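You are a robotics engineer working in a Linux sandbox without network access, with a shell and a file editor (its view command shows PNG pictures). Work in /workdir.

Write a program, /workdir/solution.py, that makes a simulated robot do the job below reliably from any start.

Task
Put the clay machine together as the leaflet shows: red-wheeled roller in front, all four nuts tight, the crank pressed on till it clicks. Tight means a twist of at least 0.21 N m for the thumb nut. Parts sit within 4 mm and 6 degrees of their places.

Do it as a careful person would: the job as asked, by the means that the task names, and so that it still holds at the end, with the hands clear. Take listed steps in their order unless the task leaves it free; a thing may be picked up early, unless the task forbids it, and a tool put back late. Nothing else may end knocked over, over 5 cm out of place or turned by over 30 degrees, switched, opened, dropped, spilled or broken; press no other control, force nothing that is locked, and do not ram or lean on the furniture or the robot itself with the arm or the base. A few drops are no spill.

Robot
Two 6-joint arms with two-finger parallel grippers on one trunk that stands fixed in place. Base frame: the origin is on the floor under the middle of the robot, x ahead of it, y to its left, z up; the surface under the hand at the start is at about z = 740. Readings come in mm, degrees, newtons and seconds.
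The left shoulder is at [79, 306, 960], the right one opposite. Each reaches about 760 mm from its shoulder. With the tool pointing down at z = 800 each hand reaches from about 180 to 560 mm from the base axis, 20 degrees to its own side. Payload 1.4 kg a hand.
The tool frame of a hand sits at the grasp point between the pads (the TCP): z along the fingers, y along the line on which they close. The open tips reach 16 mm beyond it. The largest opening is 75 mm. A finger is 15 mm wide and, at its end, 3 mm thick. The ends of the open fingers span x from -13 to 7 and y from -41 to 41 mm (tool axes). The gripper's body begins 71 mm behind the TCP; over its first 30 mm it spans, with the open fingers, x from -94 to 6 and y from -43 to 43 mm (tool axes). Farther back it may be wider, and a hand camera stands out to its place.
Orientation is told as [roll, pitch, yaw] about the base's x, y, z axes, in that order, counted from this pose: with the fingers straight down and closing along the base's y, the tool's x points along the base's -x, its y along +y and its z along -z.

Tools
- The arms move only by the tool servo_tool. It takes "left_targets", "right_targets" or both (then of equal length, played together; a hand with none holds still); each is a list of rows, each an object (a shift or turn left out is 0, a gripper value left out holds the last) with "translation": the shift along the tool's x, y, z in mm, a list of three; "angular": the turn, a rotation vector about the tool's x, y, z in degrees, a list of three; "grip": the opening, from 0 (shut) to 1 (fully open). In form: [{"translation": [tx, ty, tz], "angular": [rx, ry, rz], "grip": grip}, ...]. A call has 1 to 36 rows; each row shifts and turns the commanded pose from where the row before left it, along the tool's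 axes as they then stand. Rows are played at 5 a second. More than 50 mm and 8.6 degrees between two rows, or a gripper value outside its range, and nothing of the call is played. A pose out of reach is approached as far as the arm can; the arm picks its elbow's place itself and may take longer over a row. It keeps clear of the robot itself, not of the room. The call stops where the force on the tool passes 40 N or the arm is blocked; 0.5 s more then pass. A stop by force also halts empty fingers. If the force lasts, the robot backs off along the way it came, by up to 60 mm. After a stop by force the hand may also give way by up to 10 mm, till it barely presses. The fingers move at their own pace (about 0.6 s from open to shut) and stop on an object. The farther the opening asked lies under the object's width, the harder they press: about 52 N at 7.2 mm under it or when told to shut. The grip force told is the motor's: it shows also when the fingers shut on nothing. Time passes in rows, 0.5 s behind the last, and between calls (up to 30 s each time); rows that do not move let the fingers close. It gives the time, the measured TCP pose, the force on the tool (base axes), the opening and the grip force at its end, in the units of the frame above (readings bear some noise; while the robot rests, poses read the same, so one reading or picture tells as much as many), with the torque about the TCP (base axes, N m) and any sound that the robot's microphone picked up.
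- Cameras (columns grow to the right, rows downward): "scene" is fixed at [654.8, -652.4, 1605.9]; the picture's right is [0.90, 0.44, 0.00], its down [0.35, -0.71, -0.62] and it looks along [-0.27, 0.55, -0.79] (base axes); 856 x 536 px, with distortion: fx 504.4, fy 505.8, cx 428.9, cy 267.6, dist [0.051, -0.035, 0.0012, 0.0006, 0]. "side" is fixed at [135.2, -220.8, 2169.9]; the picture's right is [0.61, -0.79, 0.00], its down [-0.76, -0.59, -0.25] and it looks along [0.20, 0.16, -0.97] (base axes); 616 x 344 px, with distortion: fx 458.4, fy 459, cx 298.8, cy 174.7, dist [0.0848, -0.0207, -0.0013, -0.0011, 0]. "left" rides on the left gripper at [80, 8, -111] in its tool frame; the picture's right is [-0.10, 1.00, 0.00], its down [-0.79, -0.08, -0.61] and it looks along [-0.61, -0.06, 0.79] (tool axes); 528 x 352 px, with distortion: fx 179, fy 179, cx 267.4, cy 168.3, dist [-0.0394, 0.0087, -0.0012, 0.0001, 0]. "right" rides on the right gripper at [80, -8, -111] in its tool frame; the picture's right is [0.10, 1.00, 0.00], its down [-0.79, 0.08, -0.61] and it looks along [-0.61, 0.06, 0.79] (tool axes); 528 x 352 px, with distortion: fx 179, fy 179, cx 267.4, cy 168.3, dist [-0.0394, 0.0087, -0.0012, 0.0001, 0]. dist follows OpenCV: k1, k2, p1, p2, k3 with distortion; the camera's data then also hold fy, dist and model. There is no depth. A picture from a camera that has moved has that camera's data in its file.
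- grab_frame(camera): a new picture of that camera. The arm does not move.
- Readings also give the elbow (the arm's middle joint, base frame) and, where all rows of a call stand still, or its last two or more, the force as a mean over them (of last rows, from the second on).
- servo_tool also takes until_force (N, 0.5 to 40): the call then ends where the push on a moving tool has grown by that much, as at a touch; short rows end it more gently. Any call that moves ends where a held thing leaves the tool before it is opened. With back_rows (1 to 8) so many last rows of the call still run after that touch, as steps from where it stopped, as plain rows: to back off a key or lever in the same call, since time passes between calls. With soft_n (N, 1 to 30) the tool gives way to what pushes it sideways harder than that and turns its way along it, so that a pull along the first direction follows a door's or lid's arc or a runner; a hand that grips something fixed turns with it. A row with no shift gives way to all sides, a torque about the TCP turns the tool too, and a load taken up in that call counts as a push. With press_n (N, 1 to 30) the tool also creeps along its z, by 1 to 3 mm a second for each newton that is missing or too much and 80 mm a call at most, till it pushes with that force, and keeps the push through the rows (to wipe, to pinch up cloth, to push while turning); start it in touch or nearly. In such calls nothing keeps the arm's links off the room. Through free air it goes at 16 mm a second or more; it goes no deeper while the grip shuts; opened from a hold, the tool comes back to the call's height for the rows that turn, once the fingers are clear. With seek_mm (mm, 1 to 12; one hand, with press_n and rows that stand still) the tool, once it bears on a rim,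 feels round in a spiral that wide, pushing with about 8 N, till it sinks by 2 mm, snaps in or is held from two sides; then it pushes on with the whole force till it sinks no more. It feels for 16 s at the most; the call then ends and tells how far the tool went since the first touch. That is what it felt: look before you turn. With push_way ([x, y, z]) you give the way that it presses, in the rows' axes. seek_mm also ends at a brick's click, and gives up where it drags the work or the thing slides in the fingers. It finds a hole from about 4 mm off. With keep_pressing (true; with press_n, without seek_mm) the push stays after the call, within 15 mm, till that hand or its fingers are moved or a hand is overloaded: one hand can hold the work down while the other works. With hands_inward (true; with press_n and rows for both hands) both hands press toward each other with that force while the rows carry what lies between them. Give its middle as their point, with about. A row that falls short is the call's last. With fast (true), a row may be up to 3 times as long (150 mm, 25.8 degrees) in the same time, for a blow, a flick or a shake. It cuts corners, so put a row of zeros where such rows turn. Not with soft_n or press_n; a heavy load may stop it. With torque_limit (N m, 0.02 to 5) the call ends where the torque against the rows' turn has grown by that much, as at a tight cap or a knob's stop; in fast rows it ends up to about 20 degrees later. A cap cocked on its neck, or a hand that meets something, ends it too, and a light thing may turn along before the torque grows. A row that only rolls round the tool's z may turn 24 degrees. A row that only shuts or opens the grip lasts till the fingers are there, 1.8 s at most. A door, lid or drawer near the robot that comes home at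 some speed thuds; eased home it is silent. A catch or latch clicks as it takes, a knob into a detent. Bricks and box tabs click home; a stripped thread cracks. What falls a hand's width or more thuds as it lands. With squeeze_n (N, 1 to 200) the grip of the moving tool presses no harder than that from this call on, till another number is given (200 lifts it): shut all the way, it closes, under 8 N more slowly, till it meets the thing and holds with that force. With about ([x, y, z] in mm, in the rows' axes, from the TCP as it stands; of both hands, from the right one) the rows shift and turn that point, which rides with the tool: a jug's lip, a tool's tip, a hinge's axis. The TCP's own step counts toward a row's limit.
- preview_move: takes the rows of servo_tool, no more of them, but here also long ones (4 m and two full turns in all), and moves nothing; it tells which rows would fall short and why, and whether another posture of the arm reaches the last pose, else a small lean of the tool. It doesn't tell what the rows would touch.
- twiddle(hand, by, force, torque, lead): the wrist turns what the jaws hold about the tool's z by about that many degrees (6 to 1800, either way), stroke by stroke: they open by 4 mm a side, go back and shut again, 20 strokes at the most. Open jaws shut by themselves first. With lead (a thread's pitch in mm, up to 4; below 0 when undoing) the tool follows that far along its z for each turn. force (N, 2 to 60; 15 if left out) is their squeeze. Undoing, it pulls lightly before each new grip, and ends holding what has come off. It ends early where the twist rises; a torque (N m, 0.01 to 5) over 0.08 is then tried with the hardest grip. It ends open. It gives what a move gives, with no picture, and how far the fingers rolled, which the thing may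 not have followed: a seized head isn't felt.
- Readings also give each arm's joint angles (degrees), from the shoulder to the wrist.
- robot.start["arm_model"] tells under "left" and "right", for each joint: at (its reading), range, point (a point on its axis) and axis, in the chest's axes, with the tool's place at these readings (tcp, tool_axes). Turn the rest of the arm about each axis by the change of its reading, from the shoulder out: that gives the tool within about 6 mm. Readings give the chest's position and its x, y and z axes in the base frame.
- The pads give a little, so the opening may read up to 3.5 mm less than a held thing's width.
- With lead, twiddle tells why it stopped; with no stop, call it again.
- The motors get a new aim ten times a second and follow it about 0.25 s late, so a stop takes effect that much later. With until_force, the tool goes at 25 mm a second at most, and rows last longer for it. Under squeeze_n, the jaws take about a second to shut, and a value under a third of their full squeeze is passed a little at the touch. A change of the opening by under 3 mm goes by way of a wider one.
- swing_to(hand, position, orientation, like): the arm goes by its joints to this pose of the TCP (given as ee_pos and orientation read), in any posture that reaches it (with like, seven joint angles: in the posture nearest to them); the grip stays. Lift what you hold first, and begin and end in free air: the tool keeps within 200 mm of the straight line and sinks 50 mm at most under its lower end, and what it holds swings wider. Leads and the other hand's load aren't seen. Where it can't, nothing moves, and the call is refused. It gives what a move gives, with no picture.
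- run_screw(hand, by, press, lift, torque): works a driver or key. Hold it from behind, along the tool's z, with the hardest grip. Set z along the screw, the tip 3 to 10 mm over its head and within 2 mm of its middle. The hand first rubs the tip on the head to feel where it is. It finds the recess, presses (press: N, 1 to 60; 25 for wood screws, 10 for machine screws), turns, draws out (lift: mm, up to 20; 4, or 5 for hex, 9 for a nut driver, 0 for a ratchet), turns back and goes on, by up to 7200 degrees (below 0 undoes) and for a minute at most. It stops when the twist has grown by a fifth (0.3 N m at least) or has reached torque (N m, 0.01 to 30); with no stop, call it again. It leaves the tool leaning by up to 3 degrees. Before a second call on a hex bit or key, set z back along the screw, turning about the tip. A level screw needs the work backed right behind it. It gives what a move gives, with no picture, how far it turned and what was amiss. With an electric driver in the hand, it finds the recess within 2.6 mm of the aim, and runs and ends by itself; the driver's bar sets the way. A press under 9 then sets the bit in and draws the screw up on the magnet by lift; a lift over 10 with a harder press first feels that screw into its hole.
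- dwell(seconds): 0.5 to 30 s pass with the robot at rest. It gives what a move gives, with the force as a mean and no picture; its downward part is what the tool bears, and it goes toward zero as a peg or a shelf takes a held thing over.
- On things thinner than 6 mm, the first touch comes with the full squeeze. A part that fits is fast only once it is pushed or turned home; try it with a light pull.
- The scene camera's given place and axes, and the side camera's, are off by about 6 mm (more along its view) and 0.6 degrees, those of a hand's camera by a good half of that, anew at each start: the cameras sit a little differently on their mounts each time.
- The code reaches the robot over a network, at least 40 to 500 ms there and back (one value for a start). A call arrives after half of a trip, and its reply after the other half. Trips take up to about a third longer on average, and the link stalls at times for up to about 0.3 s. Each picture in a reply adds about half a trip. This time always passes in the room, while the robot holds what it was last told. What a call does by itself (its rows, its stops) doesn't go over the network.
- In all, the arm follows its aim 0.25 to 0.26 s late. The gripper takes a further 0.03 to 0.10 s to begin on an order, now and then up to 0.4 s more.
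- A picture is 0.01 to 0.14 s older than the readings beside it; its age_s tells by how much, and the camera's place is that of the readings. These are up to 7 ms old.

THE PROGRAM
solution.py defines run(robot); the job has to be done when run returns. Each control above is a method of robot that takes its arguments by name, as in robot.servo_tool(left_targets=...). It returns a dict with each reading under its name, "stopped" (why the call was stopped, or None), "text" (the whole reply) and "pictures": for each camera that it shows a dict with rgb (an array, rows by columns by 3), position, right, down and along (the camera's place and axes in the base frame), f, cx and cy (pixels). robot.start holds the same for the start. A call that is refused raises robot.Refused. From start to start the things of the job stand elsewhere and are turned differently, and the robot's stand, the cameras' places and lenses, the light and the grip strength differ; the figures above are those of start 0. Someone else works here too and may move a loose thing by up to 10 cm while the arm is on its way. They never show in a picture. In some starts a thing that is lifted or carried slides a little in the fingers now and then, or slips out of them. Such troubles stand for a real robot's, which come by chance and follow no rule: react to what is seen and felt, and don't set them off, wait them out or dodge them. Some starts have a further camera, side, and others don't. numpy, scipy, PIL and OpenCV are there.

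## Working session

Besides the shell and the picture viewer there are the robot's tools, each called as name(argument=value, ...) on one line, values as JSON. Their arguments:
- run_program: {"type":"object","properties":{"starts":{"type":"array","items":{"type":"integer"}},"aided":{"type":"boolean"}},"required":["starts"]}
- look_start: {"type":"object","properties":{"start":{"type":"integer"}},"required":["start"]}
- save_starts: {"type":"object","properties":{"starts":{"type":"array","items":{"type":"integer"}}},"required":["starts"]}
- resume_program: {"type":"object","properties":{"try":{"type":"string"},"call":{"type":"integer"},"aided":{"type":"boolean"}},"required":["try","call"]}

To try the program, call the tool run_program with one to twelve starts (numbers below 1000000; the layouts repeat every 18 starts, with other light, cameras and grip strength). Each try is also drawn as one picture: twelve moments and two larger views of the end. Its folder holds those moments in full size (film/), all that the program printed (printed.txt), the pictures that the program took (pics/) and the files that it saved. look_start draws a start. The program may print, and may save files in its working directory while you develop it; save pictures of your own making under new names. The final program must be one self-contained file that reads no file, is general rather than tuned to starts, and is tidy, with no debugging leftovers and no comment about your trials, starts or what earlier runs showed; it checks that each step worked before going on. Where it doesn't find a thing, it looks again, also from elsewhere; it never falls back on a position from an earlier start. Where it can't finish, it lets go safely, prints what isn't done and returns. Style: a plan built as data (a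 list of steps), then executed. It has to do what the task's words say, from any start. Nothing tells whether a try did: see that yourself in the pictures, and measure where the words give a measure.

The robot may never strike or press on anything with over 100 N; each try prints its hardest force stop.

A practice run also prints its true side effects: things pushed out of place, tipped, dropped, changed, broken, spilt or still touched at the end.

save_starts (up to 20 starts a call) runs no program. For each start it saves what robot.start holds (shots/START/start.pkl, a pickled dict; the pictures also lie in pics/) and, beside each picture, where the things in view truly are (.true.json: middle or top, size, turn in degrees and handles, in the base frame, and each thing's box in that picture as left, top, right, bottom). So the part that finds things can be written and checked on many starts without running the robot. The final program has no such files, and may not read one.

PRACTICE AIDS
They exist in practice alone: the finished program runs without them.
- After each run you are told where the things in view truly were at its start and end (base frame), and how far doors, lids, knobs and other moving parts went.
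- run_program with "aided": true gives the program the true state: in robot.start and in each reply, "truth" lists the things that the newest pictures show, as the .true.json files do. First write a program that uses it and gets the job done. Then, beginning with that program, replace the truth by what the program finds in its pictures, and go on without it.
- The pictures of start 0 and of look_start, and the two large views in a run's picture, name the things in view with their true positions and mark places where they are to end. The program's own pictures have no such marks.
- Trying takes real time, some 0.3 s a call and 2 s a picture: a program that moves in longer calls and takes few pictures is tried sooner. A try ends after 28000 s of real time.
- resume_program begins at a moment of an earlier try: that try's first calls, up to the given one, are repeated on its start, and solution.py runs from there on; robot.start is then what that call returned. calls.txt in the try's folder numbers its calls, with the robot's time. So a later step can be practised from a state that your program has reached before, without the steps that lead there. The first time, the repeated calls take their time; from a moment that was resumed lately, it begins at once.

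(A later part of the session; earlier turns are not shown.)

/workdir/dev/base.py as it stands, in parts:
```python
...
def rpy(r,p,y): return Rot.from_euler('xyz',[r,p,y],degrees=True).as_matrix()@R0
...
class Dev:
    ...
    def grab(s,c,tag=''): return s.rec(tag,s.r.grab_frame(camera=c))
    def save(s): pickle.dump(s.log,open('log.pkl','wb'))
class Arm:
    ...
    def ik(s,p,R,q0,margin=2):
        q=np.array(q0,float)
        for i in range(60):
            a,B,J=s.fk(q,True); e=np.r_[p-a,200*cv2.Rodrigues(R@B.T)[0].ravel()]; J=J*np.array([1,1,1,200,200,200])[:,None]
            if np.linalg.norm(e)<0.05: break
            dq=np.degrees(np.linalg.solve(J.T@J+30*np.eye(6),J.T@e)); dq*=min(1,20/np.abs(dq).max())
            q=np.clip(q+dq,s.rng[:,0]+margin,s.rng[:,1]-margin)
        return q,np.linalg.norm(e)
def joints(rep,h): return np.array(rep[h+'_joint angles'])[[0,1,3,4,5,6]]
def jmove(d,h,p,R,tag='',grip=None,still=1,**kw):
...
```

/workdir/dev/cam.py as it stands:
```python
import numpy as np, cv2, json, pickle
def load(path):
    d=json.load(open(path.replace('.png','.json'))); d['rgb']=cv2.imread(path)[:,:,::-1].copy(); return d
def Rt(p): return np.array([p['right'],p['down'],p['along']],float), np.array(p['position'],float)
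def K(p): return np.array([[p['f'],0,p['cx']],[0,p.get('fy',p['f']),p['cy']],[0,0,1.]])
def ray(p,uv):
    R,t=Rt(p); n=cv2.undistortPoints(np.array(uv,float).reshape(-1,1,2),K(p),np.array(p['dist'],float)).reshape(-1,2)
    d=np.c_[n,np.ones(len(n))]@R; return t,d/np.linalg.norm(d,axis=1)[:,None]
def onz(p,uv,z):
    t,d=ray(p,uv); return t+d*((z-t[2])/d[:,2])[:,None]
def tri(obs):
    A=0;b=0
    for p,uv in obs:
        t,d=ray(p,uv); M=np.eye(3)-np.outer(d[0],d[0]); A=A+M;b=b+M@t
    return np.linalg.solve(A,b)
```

View /workdir/v/leaf.png

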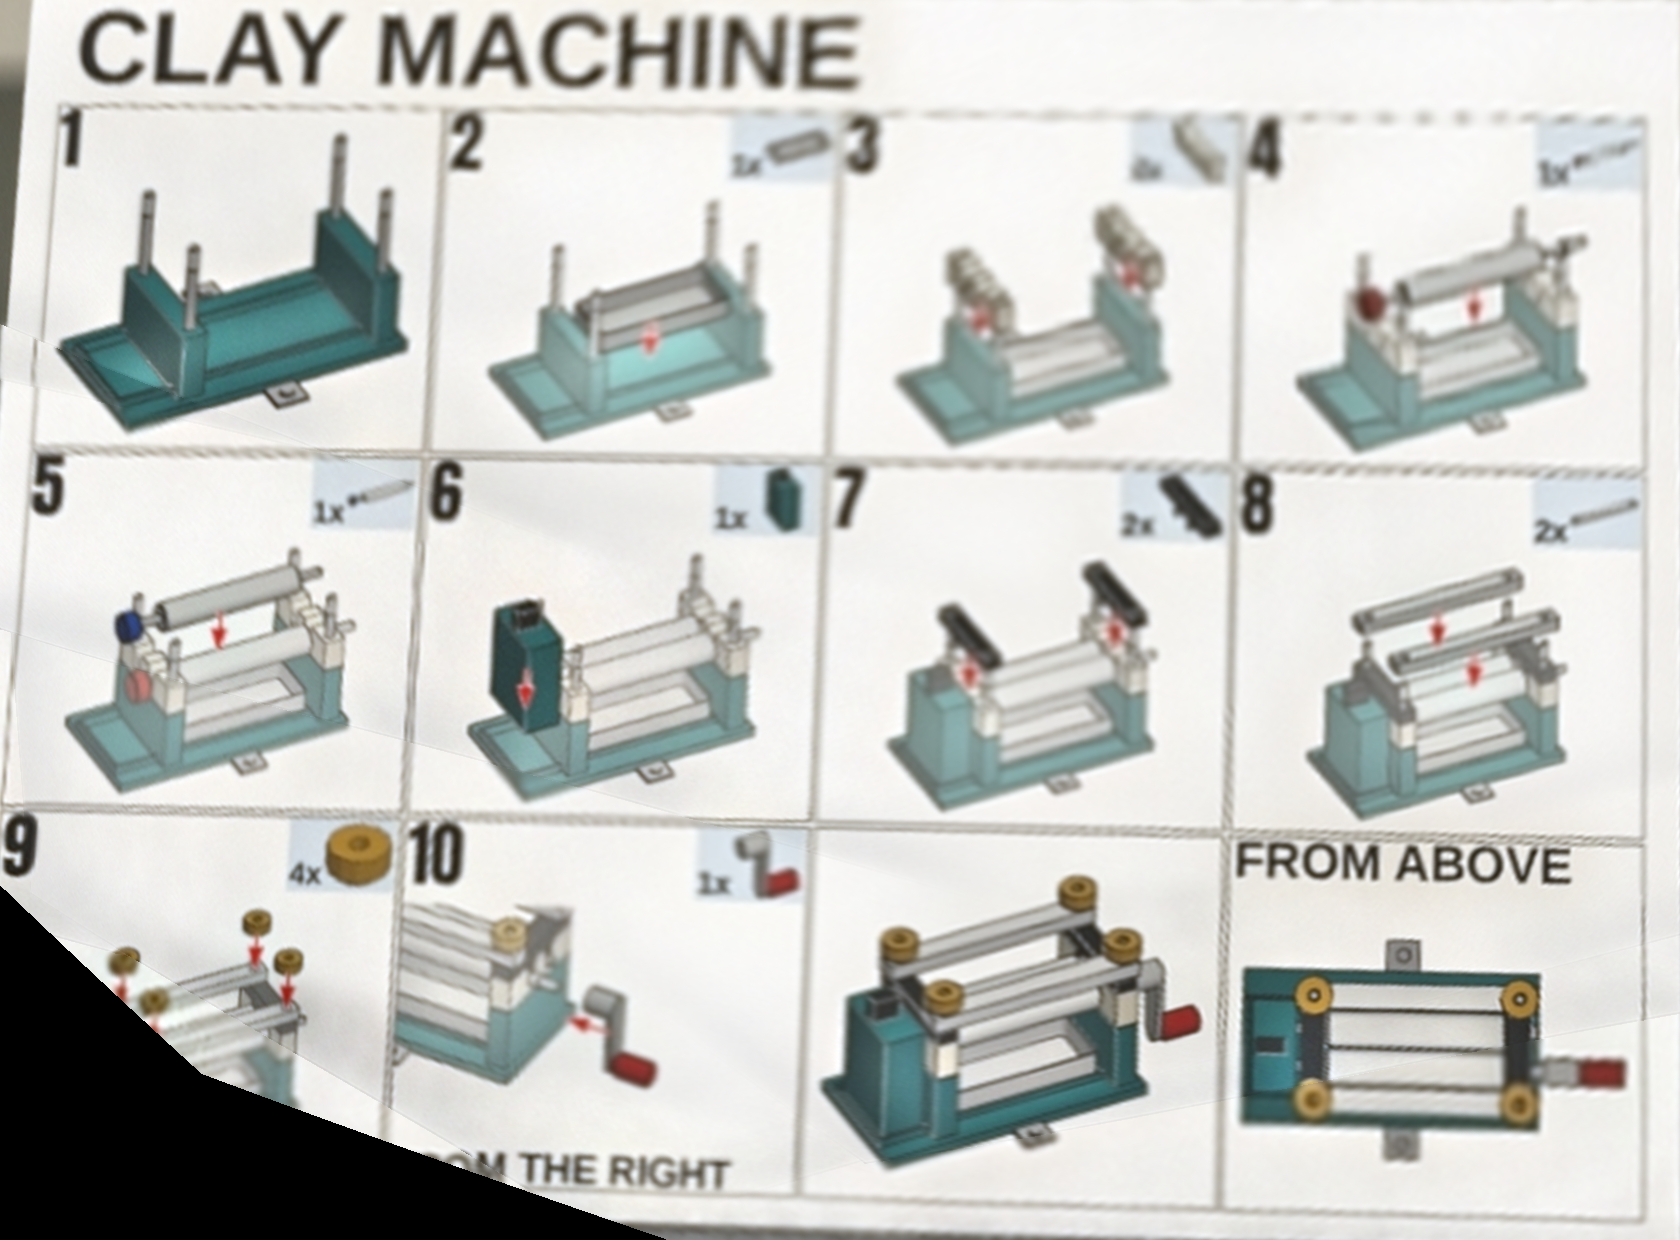

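```bash
cd /workdir
cat >> dev/base.py <<'E'
def look(d,h,P,dist,yaw,pitch=0,roll=0,off=18,tag=''):
    R=Rot.from_euler('z',yaw,degrees=True).as_matrix()@rpy(roll,pitch,0)
    cam=np.array(P,float)-dist*(R@np.array([-np.sin(np.radians(off)),0,np.cos(np.radians(off))])); p=cam-R@np.array([80,0,-111])
    if not hasattr(d,'arm'): d.arm={k:Arm(d.r.start,k) for k in('left','right')}
    q,e=d.arm[h].ik(p,R,joints(d.last,h),margin=4)
    if e>2: print('skip',tag,p.round(),e); return
    jmove(d,h,p,R,tag); return d.grab(h,tag)
E
cat > dev/e4.py <<'E'
def run(robot):
    d=Dev(robot)
    T={t['name']+str(i):np.array(t['centre']) for i,t in enumerate(robot.start['truth'])}
    print(T)
    g=lambda n,k=0:[v for a,v in T.items() if a.startswith(n)][k]
    F=(g('idle')-g('drive roller')); 
    try:
        C=np.array([485,-22,780.])
        h='right'
        look(d,h,C,260,0,0,tag='frame')
        look(d,h,C,230,0,-25,tag='frame')
        look(d,h,C,240,45,-10,tag='frame')
        look(d,h,C,240,90,0,tag='frame')
        look(d,h,C,230,90,-20,tag='frame')
        look(d,h,C+[0,-60,0],210,60,-30,tag='frame')
        look(d,h,C,260,-45,0,tag='frame')
        look(d,h,g('drive roller')+[0,-80,0],170,0,0,tag='roller')
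        look(d,h,g('drive roller')+[0,60,0],180,0,0,tag='roller')
        look(d,h,g('drive roller')+[0,-100,0],160,70,-30,tag='roller')
        look(d,h,g('crumb'),170,0,0,tag='pan')
        look(d,h,g('crumb'),170,70,-20,tag='pan')
        look(d,h,g('tie'),170,0,0,tag='bar')
        look(d,h,g('tie'),150,0,-30,tag='bar')
        look(d,h,g('crank'),150,0,0,tag='crank')
        look(d,h,g('crank'),140,0,-35,tag='crank')
        look(d,h,g('crank'),150,-70,-25,tag='crank')
        look(d,h,g('crank'),150,70,-25,tag='crank')
        jmove(d,h,[300,-400,1000],rpy(0,0,0),'back')
        h='left'
        jmove(d,h,[400,150,1000],rpy(0,0,0),'pre')
        look(d,h,C,260,0,0,tag='frame')
        look(d,h,C,240,-45,-10,tag='frame')
        look(d,h,C,240,-90,0,tag='frame')
        look(d,h,C+[0,60,0],220,-80,-30,tag='frame')
        for n,k in(('bearing',0),('bearing',1),('roller keeper',0),('roller keeper',1),('thumb',0),('drive cover',0)):
            c=g(n,k); D=230 if 'cover' in n else 160
            jmove(d,h,[c[0],c[1],920],rpy(0,0,0),'pre')
            look(d,h,c,D,0,0,tag=n); look(d,h,c,D,-50,-25,tag=n); look(d,h,c,D,50,-25,tag=n)
            jmove(d,h,[c[0],c[1],920],rpy(0,0,0),'pre')
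    finally: d.save()
E
cat dev/base.py dev/e4.py > solution.py; python3 -c "
import sys; sys.path.insert(0,'dev')
from cam import *
a=load('shots/4/pics/000_scene.png'); print(onz(a,[(908-640+216,600-420+116)],770))"
```

```text
[[501.00551053  76.37352876 770.        ]]
```

```bash
cd /workdir; python3 -c "
import sys; sys.path.insert(0,'dev')
from cam import *
a=load('shots/16/pics/000_scene.png'); print(onz(a,[(871-640+216,1068-840+116),(931-640+216,1068-840+116)],745), onz(a,[(476,295)],770))"; sed -i 's/C=np.array(\[485,-22,780.\])/C=np.array([508,-5,780.])/' dev/e4.py; cat dev/base.py dev/e4.py > solution.py
```

```text
[[ 457.9007513  -110.84893686  745.        ]
 [ 563.79905921 -106.62055218  745.        ]] [[511.14016153  -7.40781056 770.        ]]
```

run_program(starts=[16], aided=true)

```text
start 16: the program ran to its end; ended at 137 s after 68 calls; force stops 0; side effects: none; picture: runs/006_start16/film.png
truly, at the start (base frame, mm): crumb pan middle [295.0, -232.0, 750.0], turned -85.0 degrees; bearing block middle [508.0, 368.0, 754.0], turned 144.0 degrees; roller keeper middle [622.0, 191.0, 752.0], turned -20.0 degrees; tie bar middle [412.0, -242.0, 746.0], turned 106.0 degrees; bearing block middle [421.0, 257.0, 754.0], turned -111.0 degrees; roller keeper middle [688.0, 333.0, 752.0], turned -1.0 degrees; tie bar middle [500.0, -272.0, 746.0], turned 81.0 degrees; drive roller middle [296.0, -41.0, 760.0], turned -13.0 degrees; idle roller middle [357.0, -44.0, 760.0], turned -13.0 degrees; drive cover middle [393.0, 382.0, 791.0], turned 53.0 degrees; crank middle [578.0, -194.0, 750.0], turned -8.0 degrees; thumb nut middle [387.0, 187.0, 748.0], turned -62.0 degrees; thumb nut middle [357.0, 115.0, 748.0], turned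 4.0 degrees; thumb nut middle [504.0, 228.0, 748.0], turned 23.0 degrees; thumb nut middle [559.0, 152.0, 748.0], turned -59.0 degrees; roller rest middle [327.0, -44.0, 747.0], turned -103.0 degrees
truly, at the end (base frame, mm): crumb pan middle [295.0, -232.0, 750.0], turned -85.0 degrees; bearing block middle [509.0, 361.0, 754.0], turned 130.0 degrees; roller keeper middle [622.0, 191.0, 752.0], turned -20.0 degrees; tie bar middle [412.0, -242.0, 746.0], turned 107.0 degrees; bearing block middle [421.0, 257.0, 754.0], turned -111.0 degrees; roller keeper middle [688.0, 333.0, 752.0], turned -1.0 degrees; tie bar middle [500.0, -272.0, 746.0], turned 81.0 degrees; drive roller middle [296.0, -41.0, 760.0], turned -13.0 degrees; idle roller middle [357.0, -44.0, 760.0], turned -13.0 degrees; drive cover middle [393.0, 382.0, 791.0], turned 53.0 degrees; crank middle [579.0, -177.0, 750.0], turned 56.0 degrees; thumb nut middle [387.0, 187.0, 748.0], turned -62.0 degrees; thumb nut middle [357.0, 115.0, 748.0], turned 4.0 degrees; thumb nut middle [504.0, 228.0, 748.0], turned 23.0 degrees; thumb nut middle [559.0, 152.0, 748.0], turned -59.0 degrees; stepping stone middle [550.0, -585.0, 747.0], turned -90.0 degrees
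[-0.3  1.1 -1.1  0.8  0.7  1.3] None []
pan 27.7 [ 0.7 -1.1  0.6 -0.7 -1.  -0.9] None []
bar 31.2 [-0.4  1.5 -1.7  1.1  0.8  1.1] None []
bar 34.1 [ 0.5 -1.3  0.7 -1.2  1.   0.8] None []
skip crank [ 612. -194.  782.] 67.24809856358718
crank 37.0 [ 0.6  1.7 -1.4  0.9  1.1  0.9] None []
crank 40.9 [ 0.5  2.2 -3.3  1.8  1.   1.2] None []
crank 47.4 [-0.4 -1.8 -0.4 -0.3 -1.4 -1.3] None []
back 51.1 [-0.5 -1.1  0.8  0.6  0.8  0.9] None []
unreachable pre 37.87080950792558
pre 54.3 [-0.2  1.  -0.8 -0.3  0.3  0.9] None []
skip frame [508.  -5. 916.] 60.92713389282944
skip frame [498.   5. 896.] 22.168589942195904
skip frame [508. -11. 897.] 53.25872591344571
frame 58.3 [-0.2  1.6  0.3 -0.6 -0.9 -1.1] None []
unreachable pre 69.35072381270744
pre 62.0 [ 0.   4.6 -9.9  6.3  0.7  1. ] None []
bearing 63.9 [ 0.3  1.9 -2.5  1.4  0.5  0.8] None []
bearing 67.2 [-0.2 -1.6  0.5 -0.5 -1.  -1.3] None []
bearing 72.1 [ 0.4 -1.7  0.5 -0.7  1.   1.2] None []
unreachable pre 69.35072381272069
pre 76.4 [-0.3  4.2 -9.9  6.6 -0.8 -1.1] None []
pre 79.8 [ 0.5 -1.1 -0.9 -0.5 -0.5  0.9] None []
bearing 81.6 [ 0.1  1.2  0.3 -0.7 -0.5  0.2] None []
bearing 84.5 [-0.2 -1.4  0.6 -0.8 -0.8 -1. ] None []
bearing 89.4 [ 0.5  0.1 -1.2  1.2  1.   1.3] None []
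pre 92.5 [-0.3  1.3 -1.3  1.2 -0.7 -1.1] None []
unreachable pre 77.87308129600964
pre 96.4 [  0.5   9.9 -18.9   9.   -0.4   0.9] None []
skip roller keeper [653. 191. 793.] 102.4107896837528
roller keeper 99.3 [ -0.    5.7 -10.2   4.3  -1.   -1. ] None []
skip roller keeper [629. 199. 802.] 18.46571766905214
unreachable pre 76.5629958614037
pre 102.3 [ 0.4 -1.4 -1.5  1.6  0.8  1.3] None []
unreachable pre 122.41195941924654
pre 104.1 [ 0.2 -0.5 -0.8  0.6  0.3 -0.8] None []
skip roller keeper [719. 333. 793.] 152.6820932538064
skip roller keeper [695. 325. 802.] 60.47892963599428
skip roller keeper [695. 341. 802.] 56.74548883401263
unreachable pre 122.4861038099332
pre 105.3 [ 0.2 -0.6 -0.5  0.4  0.5 -0.5] None []
pre 108.5 [ 0.3 -1.3  0.2 -0.1  0.5  1.1] None []
thumb 110.3 [-0.3  0.7  0.9 -1.   0.5 -0.3] None []
thumb 113.2 [ 0.5 -1.7  1.1 -1.3 -0.8 -0.8] None []
thumb 118.3 [ 0.5  0.9 -0.8  0.8  0.9  1.4] None []
pre 121.4 [-0.3  1.3 -1.4  1.  -0.8 -1.3] None []
pre 123.5 [-0.1  0.5 -0.4  0.6 -0.6 -1.4] None []
drive cover 124.5 [ 0.1  0.8  0.4 -0.7 -0.6 -0.9] None []
drive cover 128.0 [-0.1 -1.6  1.1 -0.9 -1.  -1.2] None []
drive cover 133.5 [ 0.3 -1.3  0.7 -0.6  0.6  1.2] None []
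pre 136.6 [-0.3  0.9 -1.   1.  -0.6 -1.2] None []
```

```bash
cd /workdir; cat > dev/show.py <<'E'
import pickle,numpy as np,cv2,sys
def pics(run):
    L=pickle.load(open(run+'/log.pkl','rb')); return [dict(list(r['pictures'].values())[0],tag=r['tag'],cam=list(r['pictures'])[0]) for r in L if r.get('pictures')]
def sheet(ims,cols,out,labels=None):
    ims=[np.ascontiguousarray(i) for i in ims]
    for k,i in enumerate(ims): cv2.putText(i,str(labels[k] if labels else k),(3,14),0,.5,(255,255,0),1)
    while len(ims)%cols: ims.append(np.zeros_like(ims[0]))
    cv2.imwrite(out,np.vstack([np.hstack(ims[i:i+cols]) for i in range(0,len(ims),cols)])[:,:,::-1])
E
python3 -c "
import sys; sys.path.insert(0,'dev')
from show import *
P=pics('runs/006_start16'); print([(i,p['tag']) for i,p in enumerate(P)])
sheet([cv2.resize(p['rgb'][:200,90:450],None,fx=1.8,fy=1.8,interpolation=cv2.INTER_CUBIC) for p in P[:12]],3,'v/a.png')
sheet([cv2.resize(p['rgb'][10:170,170:370],None,fx=2,fy=2,interpolation=cv2.INTER_CUBIC) for p in P[12:]],5,'v/b.png',range(12,99))
"
```

```text
[(0, 'frame'), (1, 'frame'), (2, 'frame'), (3, 'roller'), (4, 'roller'), (5, 'roller'), (6, 'pan'), (7, 'pan'), (8, 'bar'), (9, 'bar'), (10, 'crank'), (11, 'crank'), (12, 'crank'), (13, 'frame'), (14, 'bearing'), (15, 'bearing'), (16, 'bearing'), (17, 'bearing'), (18, 'bearing'), (19, 'bearing'), (20, 'roller keeper'), (21, 'thumb'), (22, 'thumb'), (23, 'thumb'), (24, 'drive cover'), (25, 'drive cover'), (26, 'drive cover')]
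```

View /workdir/v/a.png

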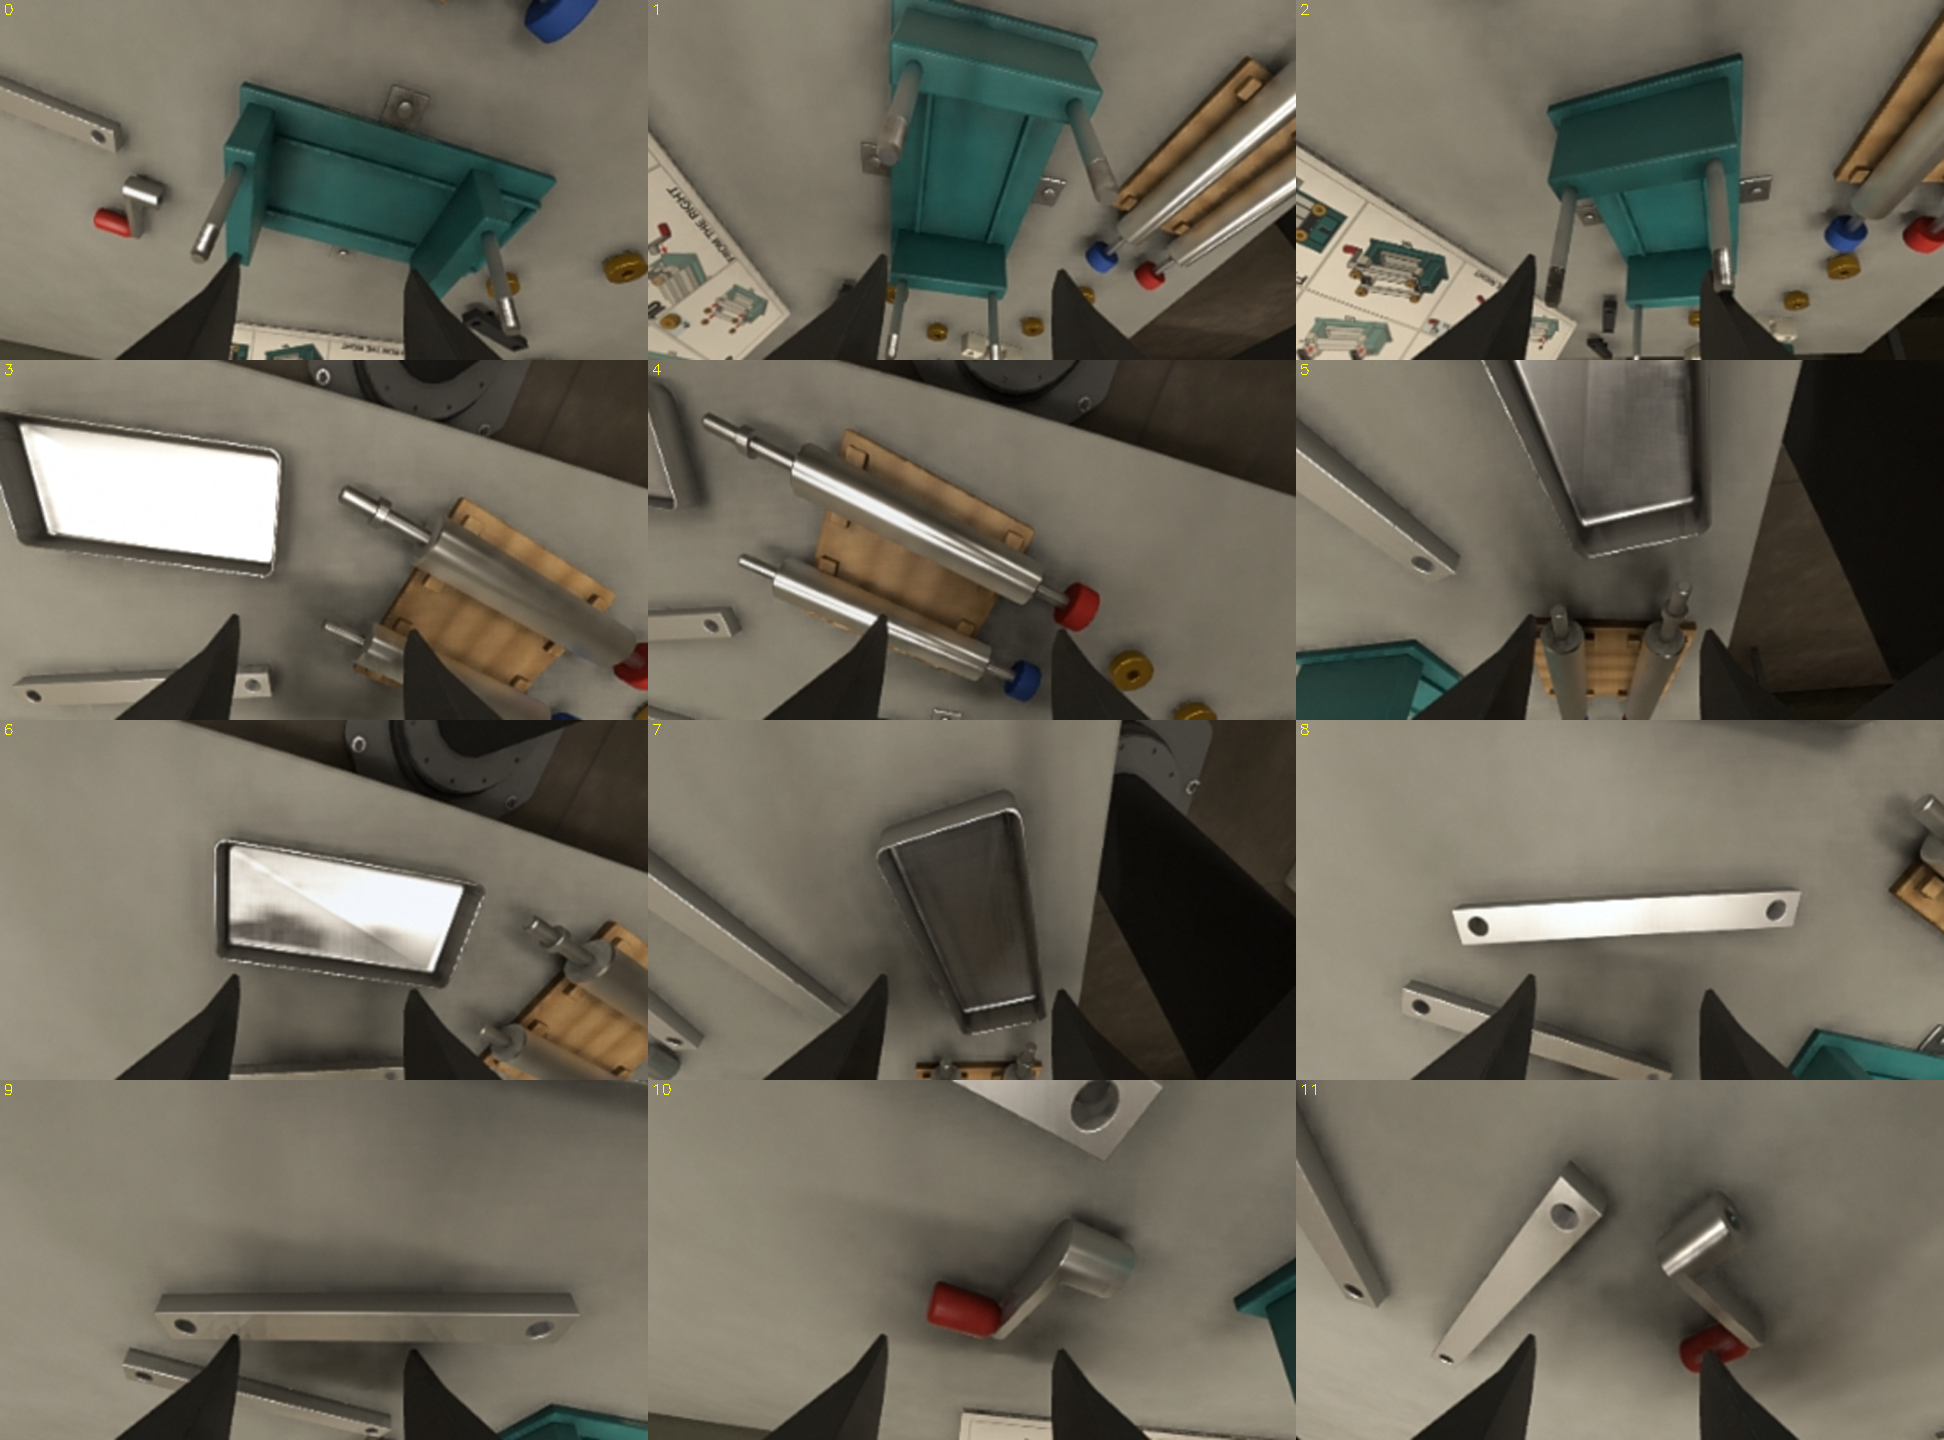

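View /workdir/v/b.png

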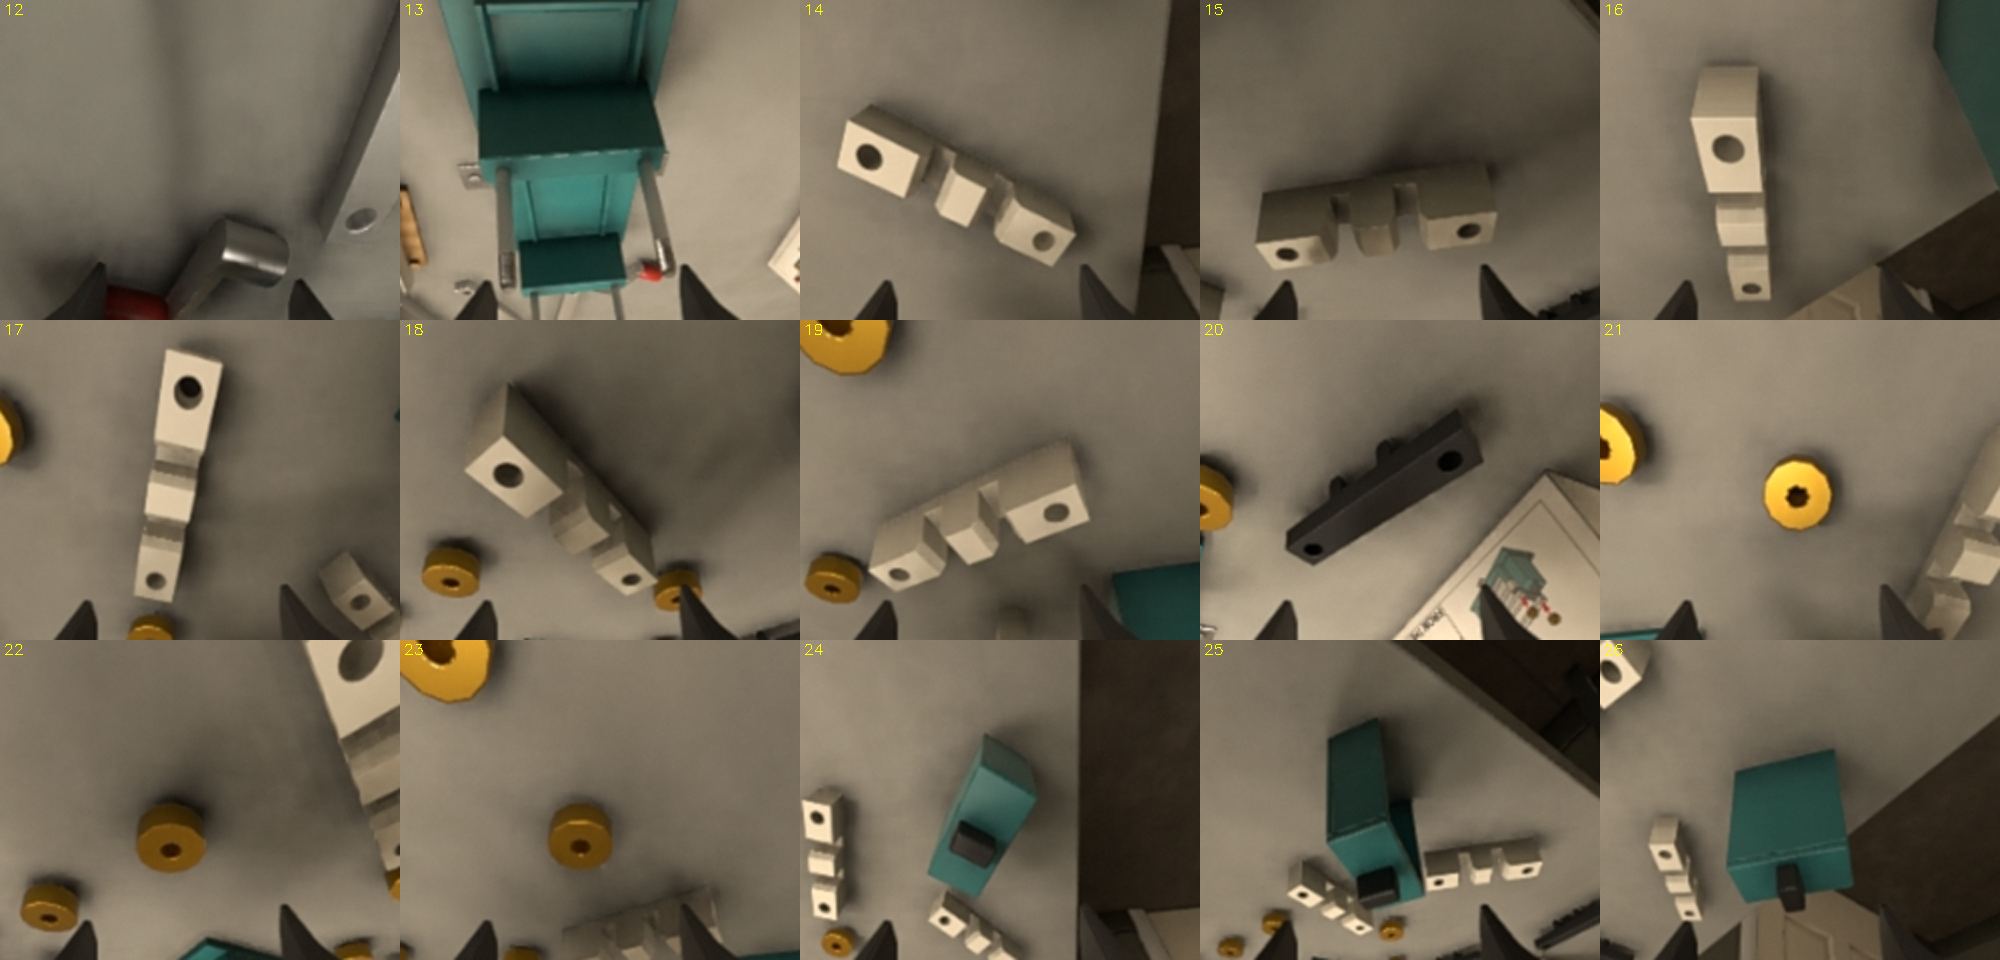

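```bash
cd /workdir; mkdir -p src; cat > src/10_geometry.py <<'E'
# ---------------------------------------------------------------- geometry

EX, EY, EZ = np.eye(3)


def turn(axis, degrees):
    return cv2.Rodrigues(np.radians(degrees) * np.asarray(axis, float))[0]


def rotvec(rotation):
    return Rotation.from_matrix(rotation).as_rotvec()


def pose(position=(0, 0, 0), rotation=np.eye(3)):
    result = np.eye(4)
    result[:3, :3], result[:3, 3] = rotation, position
    return result


def flat_pose(x, y, z, yaw=0.0):
    return pose((x, y, z), turn(EZ, yaw))


def inverse(a):
    return pose(-a[:3, :3].T @ a[:3, 3], a[:3, :3].T)


def carry(a, points):
    return np.asarray(points, float) @ a[:3, :3].T + a[:3, 3]


def nudge(six):
    """The pose given by a shift (mm) and a rotation vector (radians)."""
    return pose(six[:3], cv2.Rodrigues(np.asarray(six[3:], float))[0])


def as_six(a):
    return np.r_[a[:3, 3], rotvec(a[:3, :3])]


def yaw_of(a):
    return np.degrees(np.arctan2(a[1, 0] - a[0, 1], a[0, 0] + a[1, 1]))


def tilt_of(a):
    return np.degrees(np.arccos(np.clip(a[2, 2], -1, 1)))


def wrap(degrees):
    return (degrees + 180) % 360 - 180


def unit(vectors):
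    return vectors / (np.linalg.norm(vectors, axis=-1, keepdims=True) + 1e-12)


def spread(shift, angle):
    """Standard deviations of a pose, from millimetres and degrees."""
    return np.r_[np.broadcast_to(shift, 3), np.radians(np.broadcast_to(angle, 3))]


class Shape:
    """A union of convex solids, with points sampled along the edges that a picture can show."""

    SPACING = 2.5

    def __init__(self):
        self.solids, self.rods, self.samples = [], [], []

    def add_edge(self, a, b, first, second):
        count = max(1, int(np.linalg.norm(b - a) / self.SPACING + 0.37))
        for share in (np.arange(count) + 0.5) / count:
            self.samples.append((a + share * (b - a), unit(b - a), first, second))

    def prism(self, axis, low, high, outline, edges=True):
        """Extrudes a convex, counter-clockwise outline along a coordinate axis."""
        w, u, v = np.roll(np.eye(3), -axis, axis=0)
        corners = np.array([p * u + q * v for p, q in outline])
        following = np.roll(corners, -1, axis=0)
        normals = unit(np.cross(following - corners, w))
        self.solids.append((np.vstack([normals, w, -w]), np.r_[(normals * corners).sum(1), high, -low]))
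        for i in range(len(corners) if edges else 0):
            self.add_edge(corners[i] + low * w, following[i] + low * w, normals[i], -w)
            self.add_edge(corners[i] + high * w, following[i] + high * w, normals[i], w)
            if normals[i] @ normals[i - 1] < 0.9:
                self.add_edge(corners[i] + low * w, corners[i] + high * w, normals[i], normals[i - 1])
        return self

    def box(self, x, y, z):
        (x0, x1), (y0, y1) = sorted(x), sorted(y)
        return self.prism(2, z[0], z[1], [(x0, y0), (x1, y0), (x1, y1), (x0, y1)])

    def ring(self, axis, level, centre, radius, facing=0):
        """A circular edge: the rim of a rod's end (facing +1 or -1) or of a hole (0)."""
        w, u, v = np.roll(np.eye(3), -axis, axis=0)
        count = 16 if radius < 7.3 else 32
        for angle in np.arange(count) * 2 * np.pi / count:
            out = np.cos(angle) * u + np.sin(angle) * v
            point = level * w + centre[0] * u + centre[1] * v + radius * out
            self.samples.append((point, np.cross(w, out), out * abs(facing), facing * w))
        return self

    def rod(self, axis, low, high, centre, radius):
        w, u, v = np.roll(np.eye(3), -axis, axis=0)
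        angles = np.arange(12) * np.pi / 6
        self.prism(axis, low, high, np.c_[np.cos(angles), np.sin(angles)] * radius + centre, edges=False)
        middle = centre[0] * u + centre[1] * v
        self.rods.append((middle + low * w, middle + high * w, radius))
        return self.ring(axis, low, centre, radius, -1).ring(axis, high, centre, radius, 1)

    def contains(self, points, margin=0.0):
        inside = np.zeros(len(points), bool)
        for normals, offsets in self.solids:
            inside |= (points @ normals.T <= offsets + margin).all(1)
        return inside

    def finish(self):
        """Drops the edges that lie buried or flat where two solids meet."""
        points, tangents, first, second = map(np.array, zip(*self.samples))
        filled = sum(self.contains(points + 0.7 * (i * first + j * second)).astype(int)
                     for i in (-1, 1) for j in (-1, 1))
        self.kept = (filled % 2 == 1) | ~first.any(1)
        self.points, self.tangents = points[self.kept], tangents[self.kept]
        return self

    def hides(self, eye, points, margin=-0.25):
        """Tells for each point whether this shape lies between it and the eye."""
        hidden = np.zeros(len(points), bool)
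        for normals, offsets in self.solids:
            gap = offsets + margin - normals @ eye
            rate = (points - eye) @ normals.T + 1e-9
            share = gap / rate
            enter = np.where(rate < 0, share, 0).max(1)
            leave = np.where(rate > 0, share, 1).min(1)
            hidden |= np.maximum(enter, 0) < np.minimum(leave, 1)
        return hidden

    def contours(self, eye):
        """All edge points and their directions, with the rods' outlines as the eye sees them."""
        points, tangents = [self.points], [self.tangents]
        for a, b, radius in self.rods:
            along = unit(b - a)
            toward = eye - a - along * ((eye - a) @ along)
            lean = min(radius / (np.linalg.norm(toward) + 1e-9), 1)
            count = max(1, int(np.linalg.norm(b - a) / self.SPACING + 0.37))
            line = a + np.outer((np.arange(count) + 0.5) / count, b - a)
            for side in (-1, 1):
                out = lean * unit(toward) + side * np.sqrt(1 - lean ** 2) * np.cross(along, unit(toward))
                points.append(line + radius * out)
                tangents.append(np.tile(along, (count, 1)))
        return np.vstack(points), np.vstack(tangents)
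E
cat > src/00_head.py <<'E'
import cv2
import numpy as np
from scipy.spatial.transform import Rotation

E
cat > dev/shapes0.py <<'E'
FP=dict(sx=38,sy=77,pl=130,pr=93,pw=56,pt=6,wt=9,ww=47,wh=56,sr=4,st=130,rx=29,rw=3,rh=3,cx=35,cy=121)
def frame_shape(p):
    s=Shape().box((-p['pw'],p['pw']),(-p['pr'],p['pl']),(0,p['pt']))
    for j in(-1,1):
        s.box((-p['ww'],p['ww']),(j*p['sy']-p['wt'],j*p['sy']+p['wt']),(p['pt'],p['wh']))
        for i in(-1,1): s.rod(2,p['wh'],p['st'],(i*p['sx'],j*p['sy']),p['sr'])
    return s.finish()
E
cat > dev/zoom.py <<'E'
import cv2,numpy as np
def zoom(rgb,box,k,pts=(),grid=True,gain=1):
    x0,y0,x1,y1=box; im=cv2.resize(rgb[y0:y1,x0:x1],None,fx=k,fy=k,interpolation=cv2.INTER_CUBIC)
    im=np.clip(im.astype(float)*gain,0,255).astype(np.uint8)
    f=lambda u:(int(round(((u[0]-x0+.5)*k-.5)*16)),int(round(((u[1]-y0+.5)*k-.5)*16)))
    for P,c in pts:
        for u in P:
            if abs(u[0])<3000 and abs(u[1])<3000: cv2.circle(im,f(u),18,c,-1,cv2.LINE_AA,4)
    if grid:
        for x in range((x0//20+1)*20,x1,20): cv2.putText(im,str(x),(int((x-x0+.5)*k)-12,20),0,.4,(255,255,0),1); cv2.line(im,(int((x-x0+.5)*k),0),(int((x-x0+.5)*k),8),(255,255,0))
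        for y in range((y0//20+1)*20,y1,20): cv2.putText(im,str(y),(10,int((y-y0+.5)*k)+4),0,.4,(255,255,0),1); cv2.line(im,(0,int((y-y0+.5)*k)),(8,int((y-y0+.5)*k)),(255,255,0))
    return im
E
python3 -c "
import sys; sys.path.insert(0,'dev')
from show import *; from zoom import *
P=pics('runs/006_start16')
a=zoom(P[0]['rgb'],(185,35,405,195),4,gain=1.3); b=zoom(P[13]['rgb'],(170,0,340,160),4,gain=1.1)
cv2.imwrite('v/a.png',np.hstack([a,b])[:,:,::-1])"
```

```text
(no output)
```

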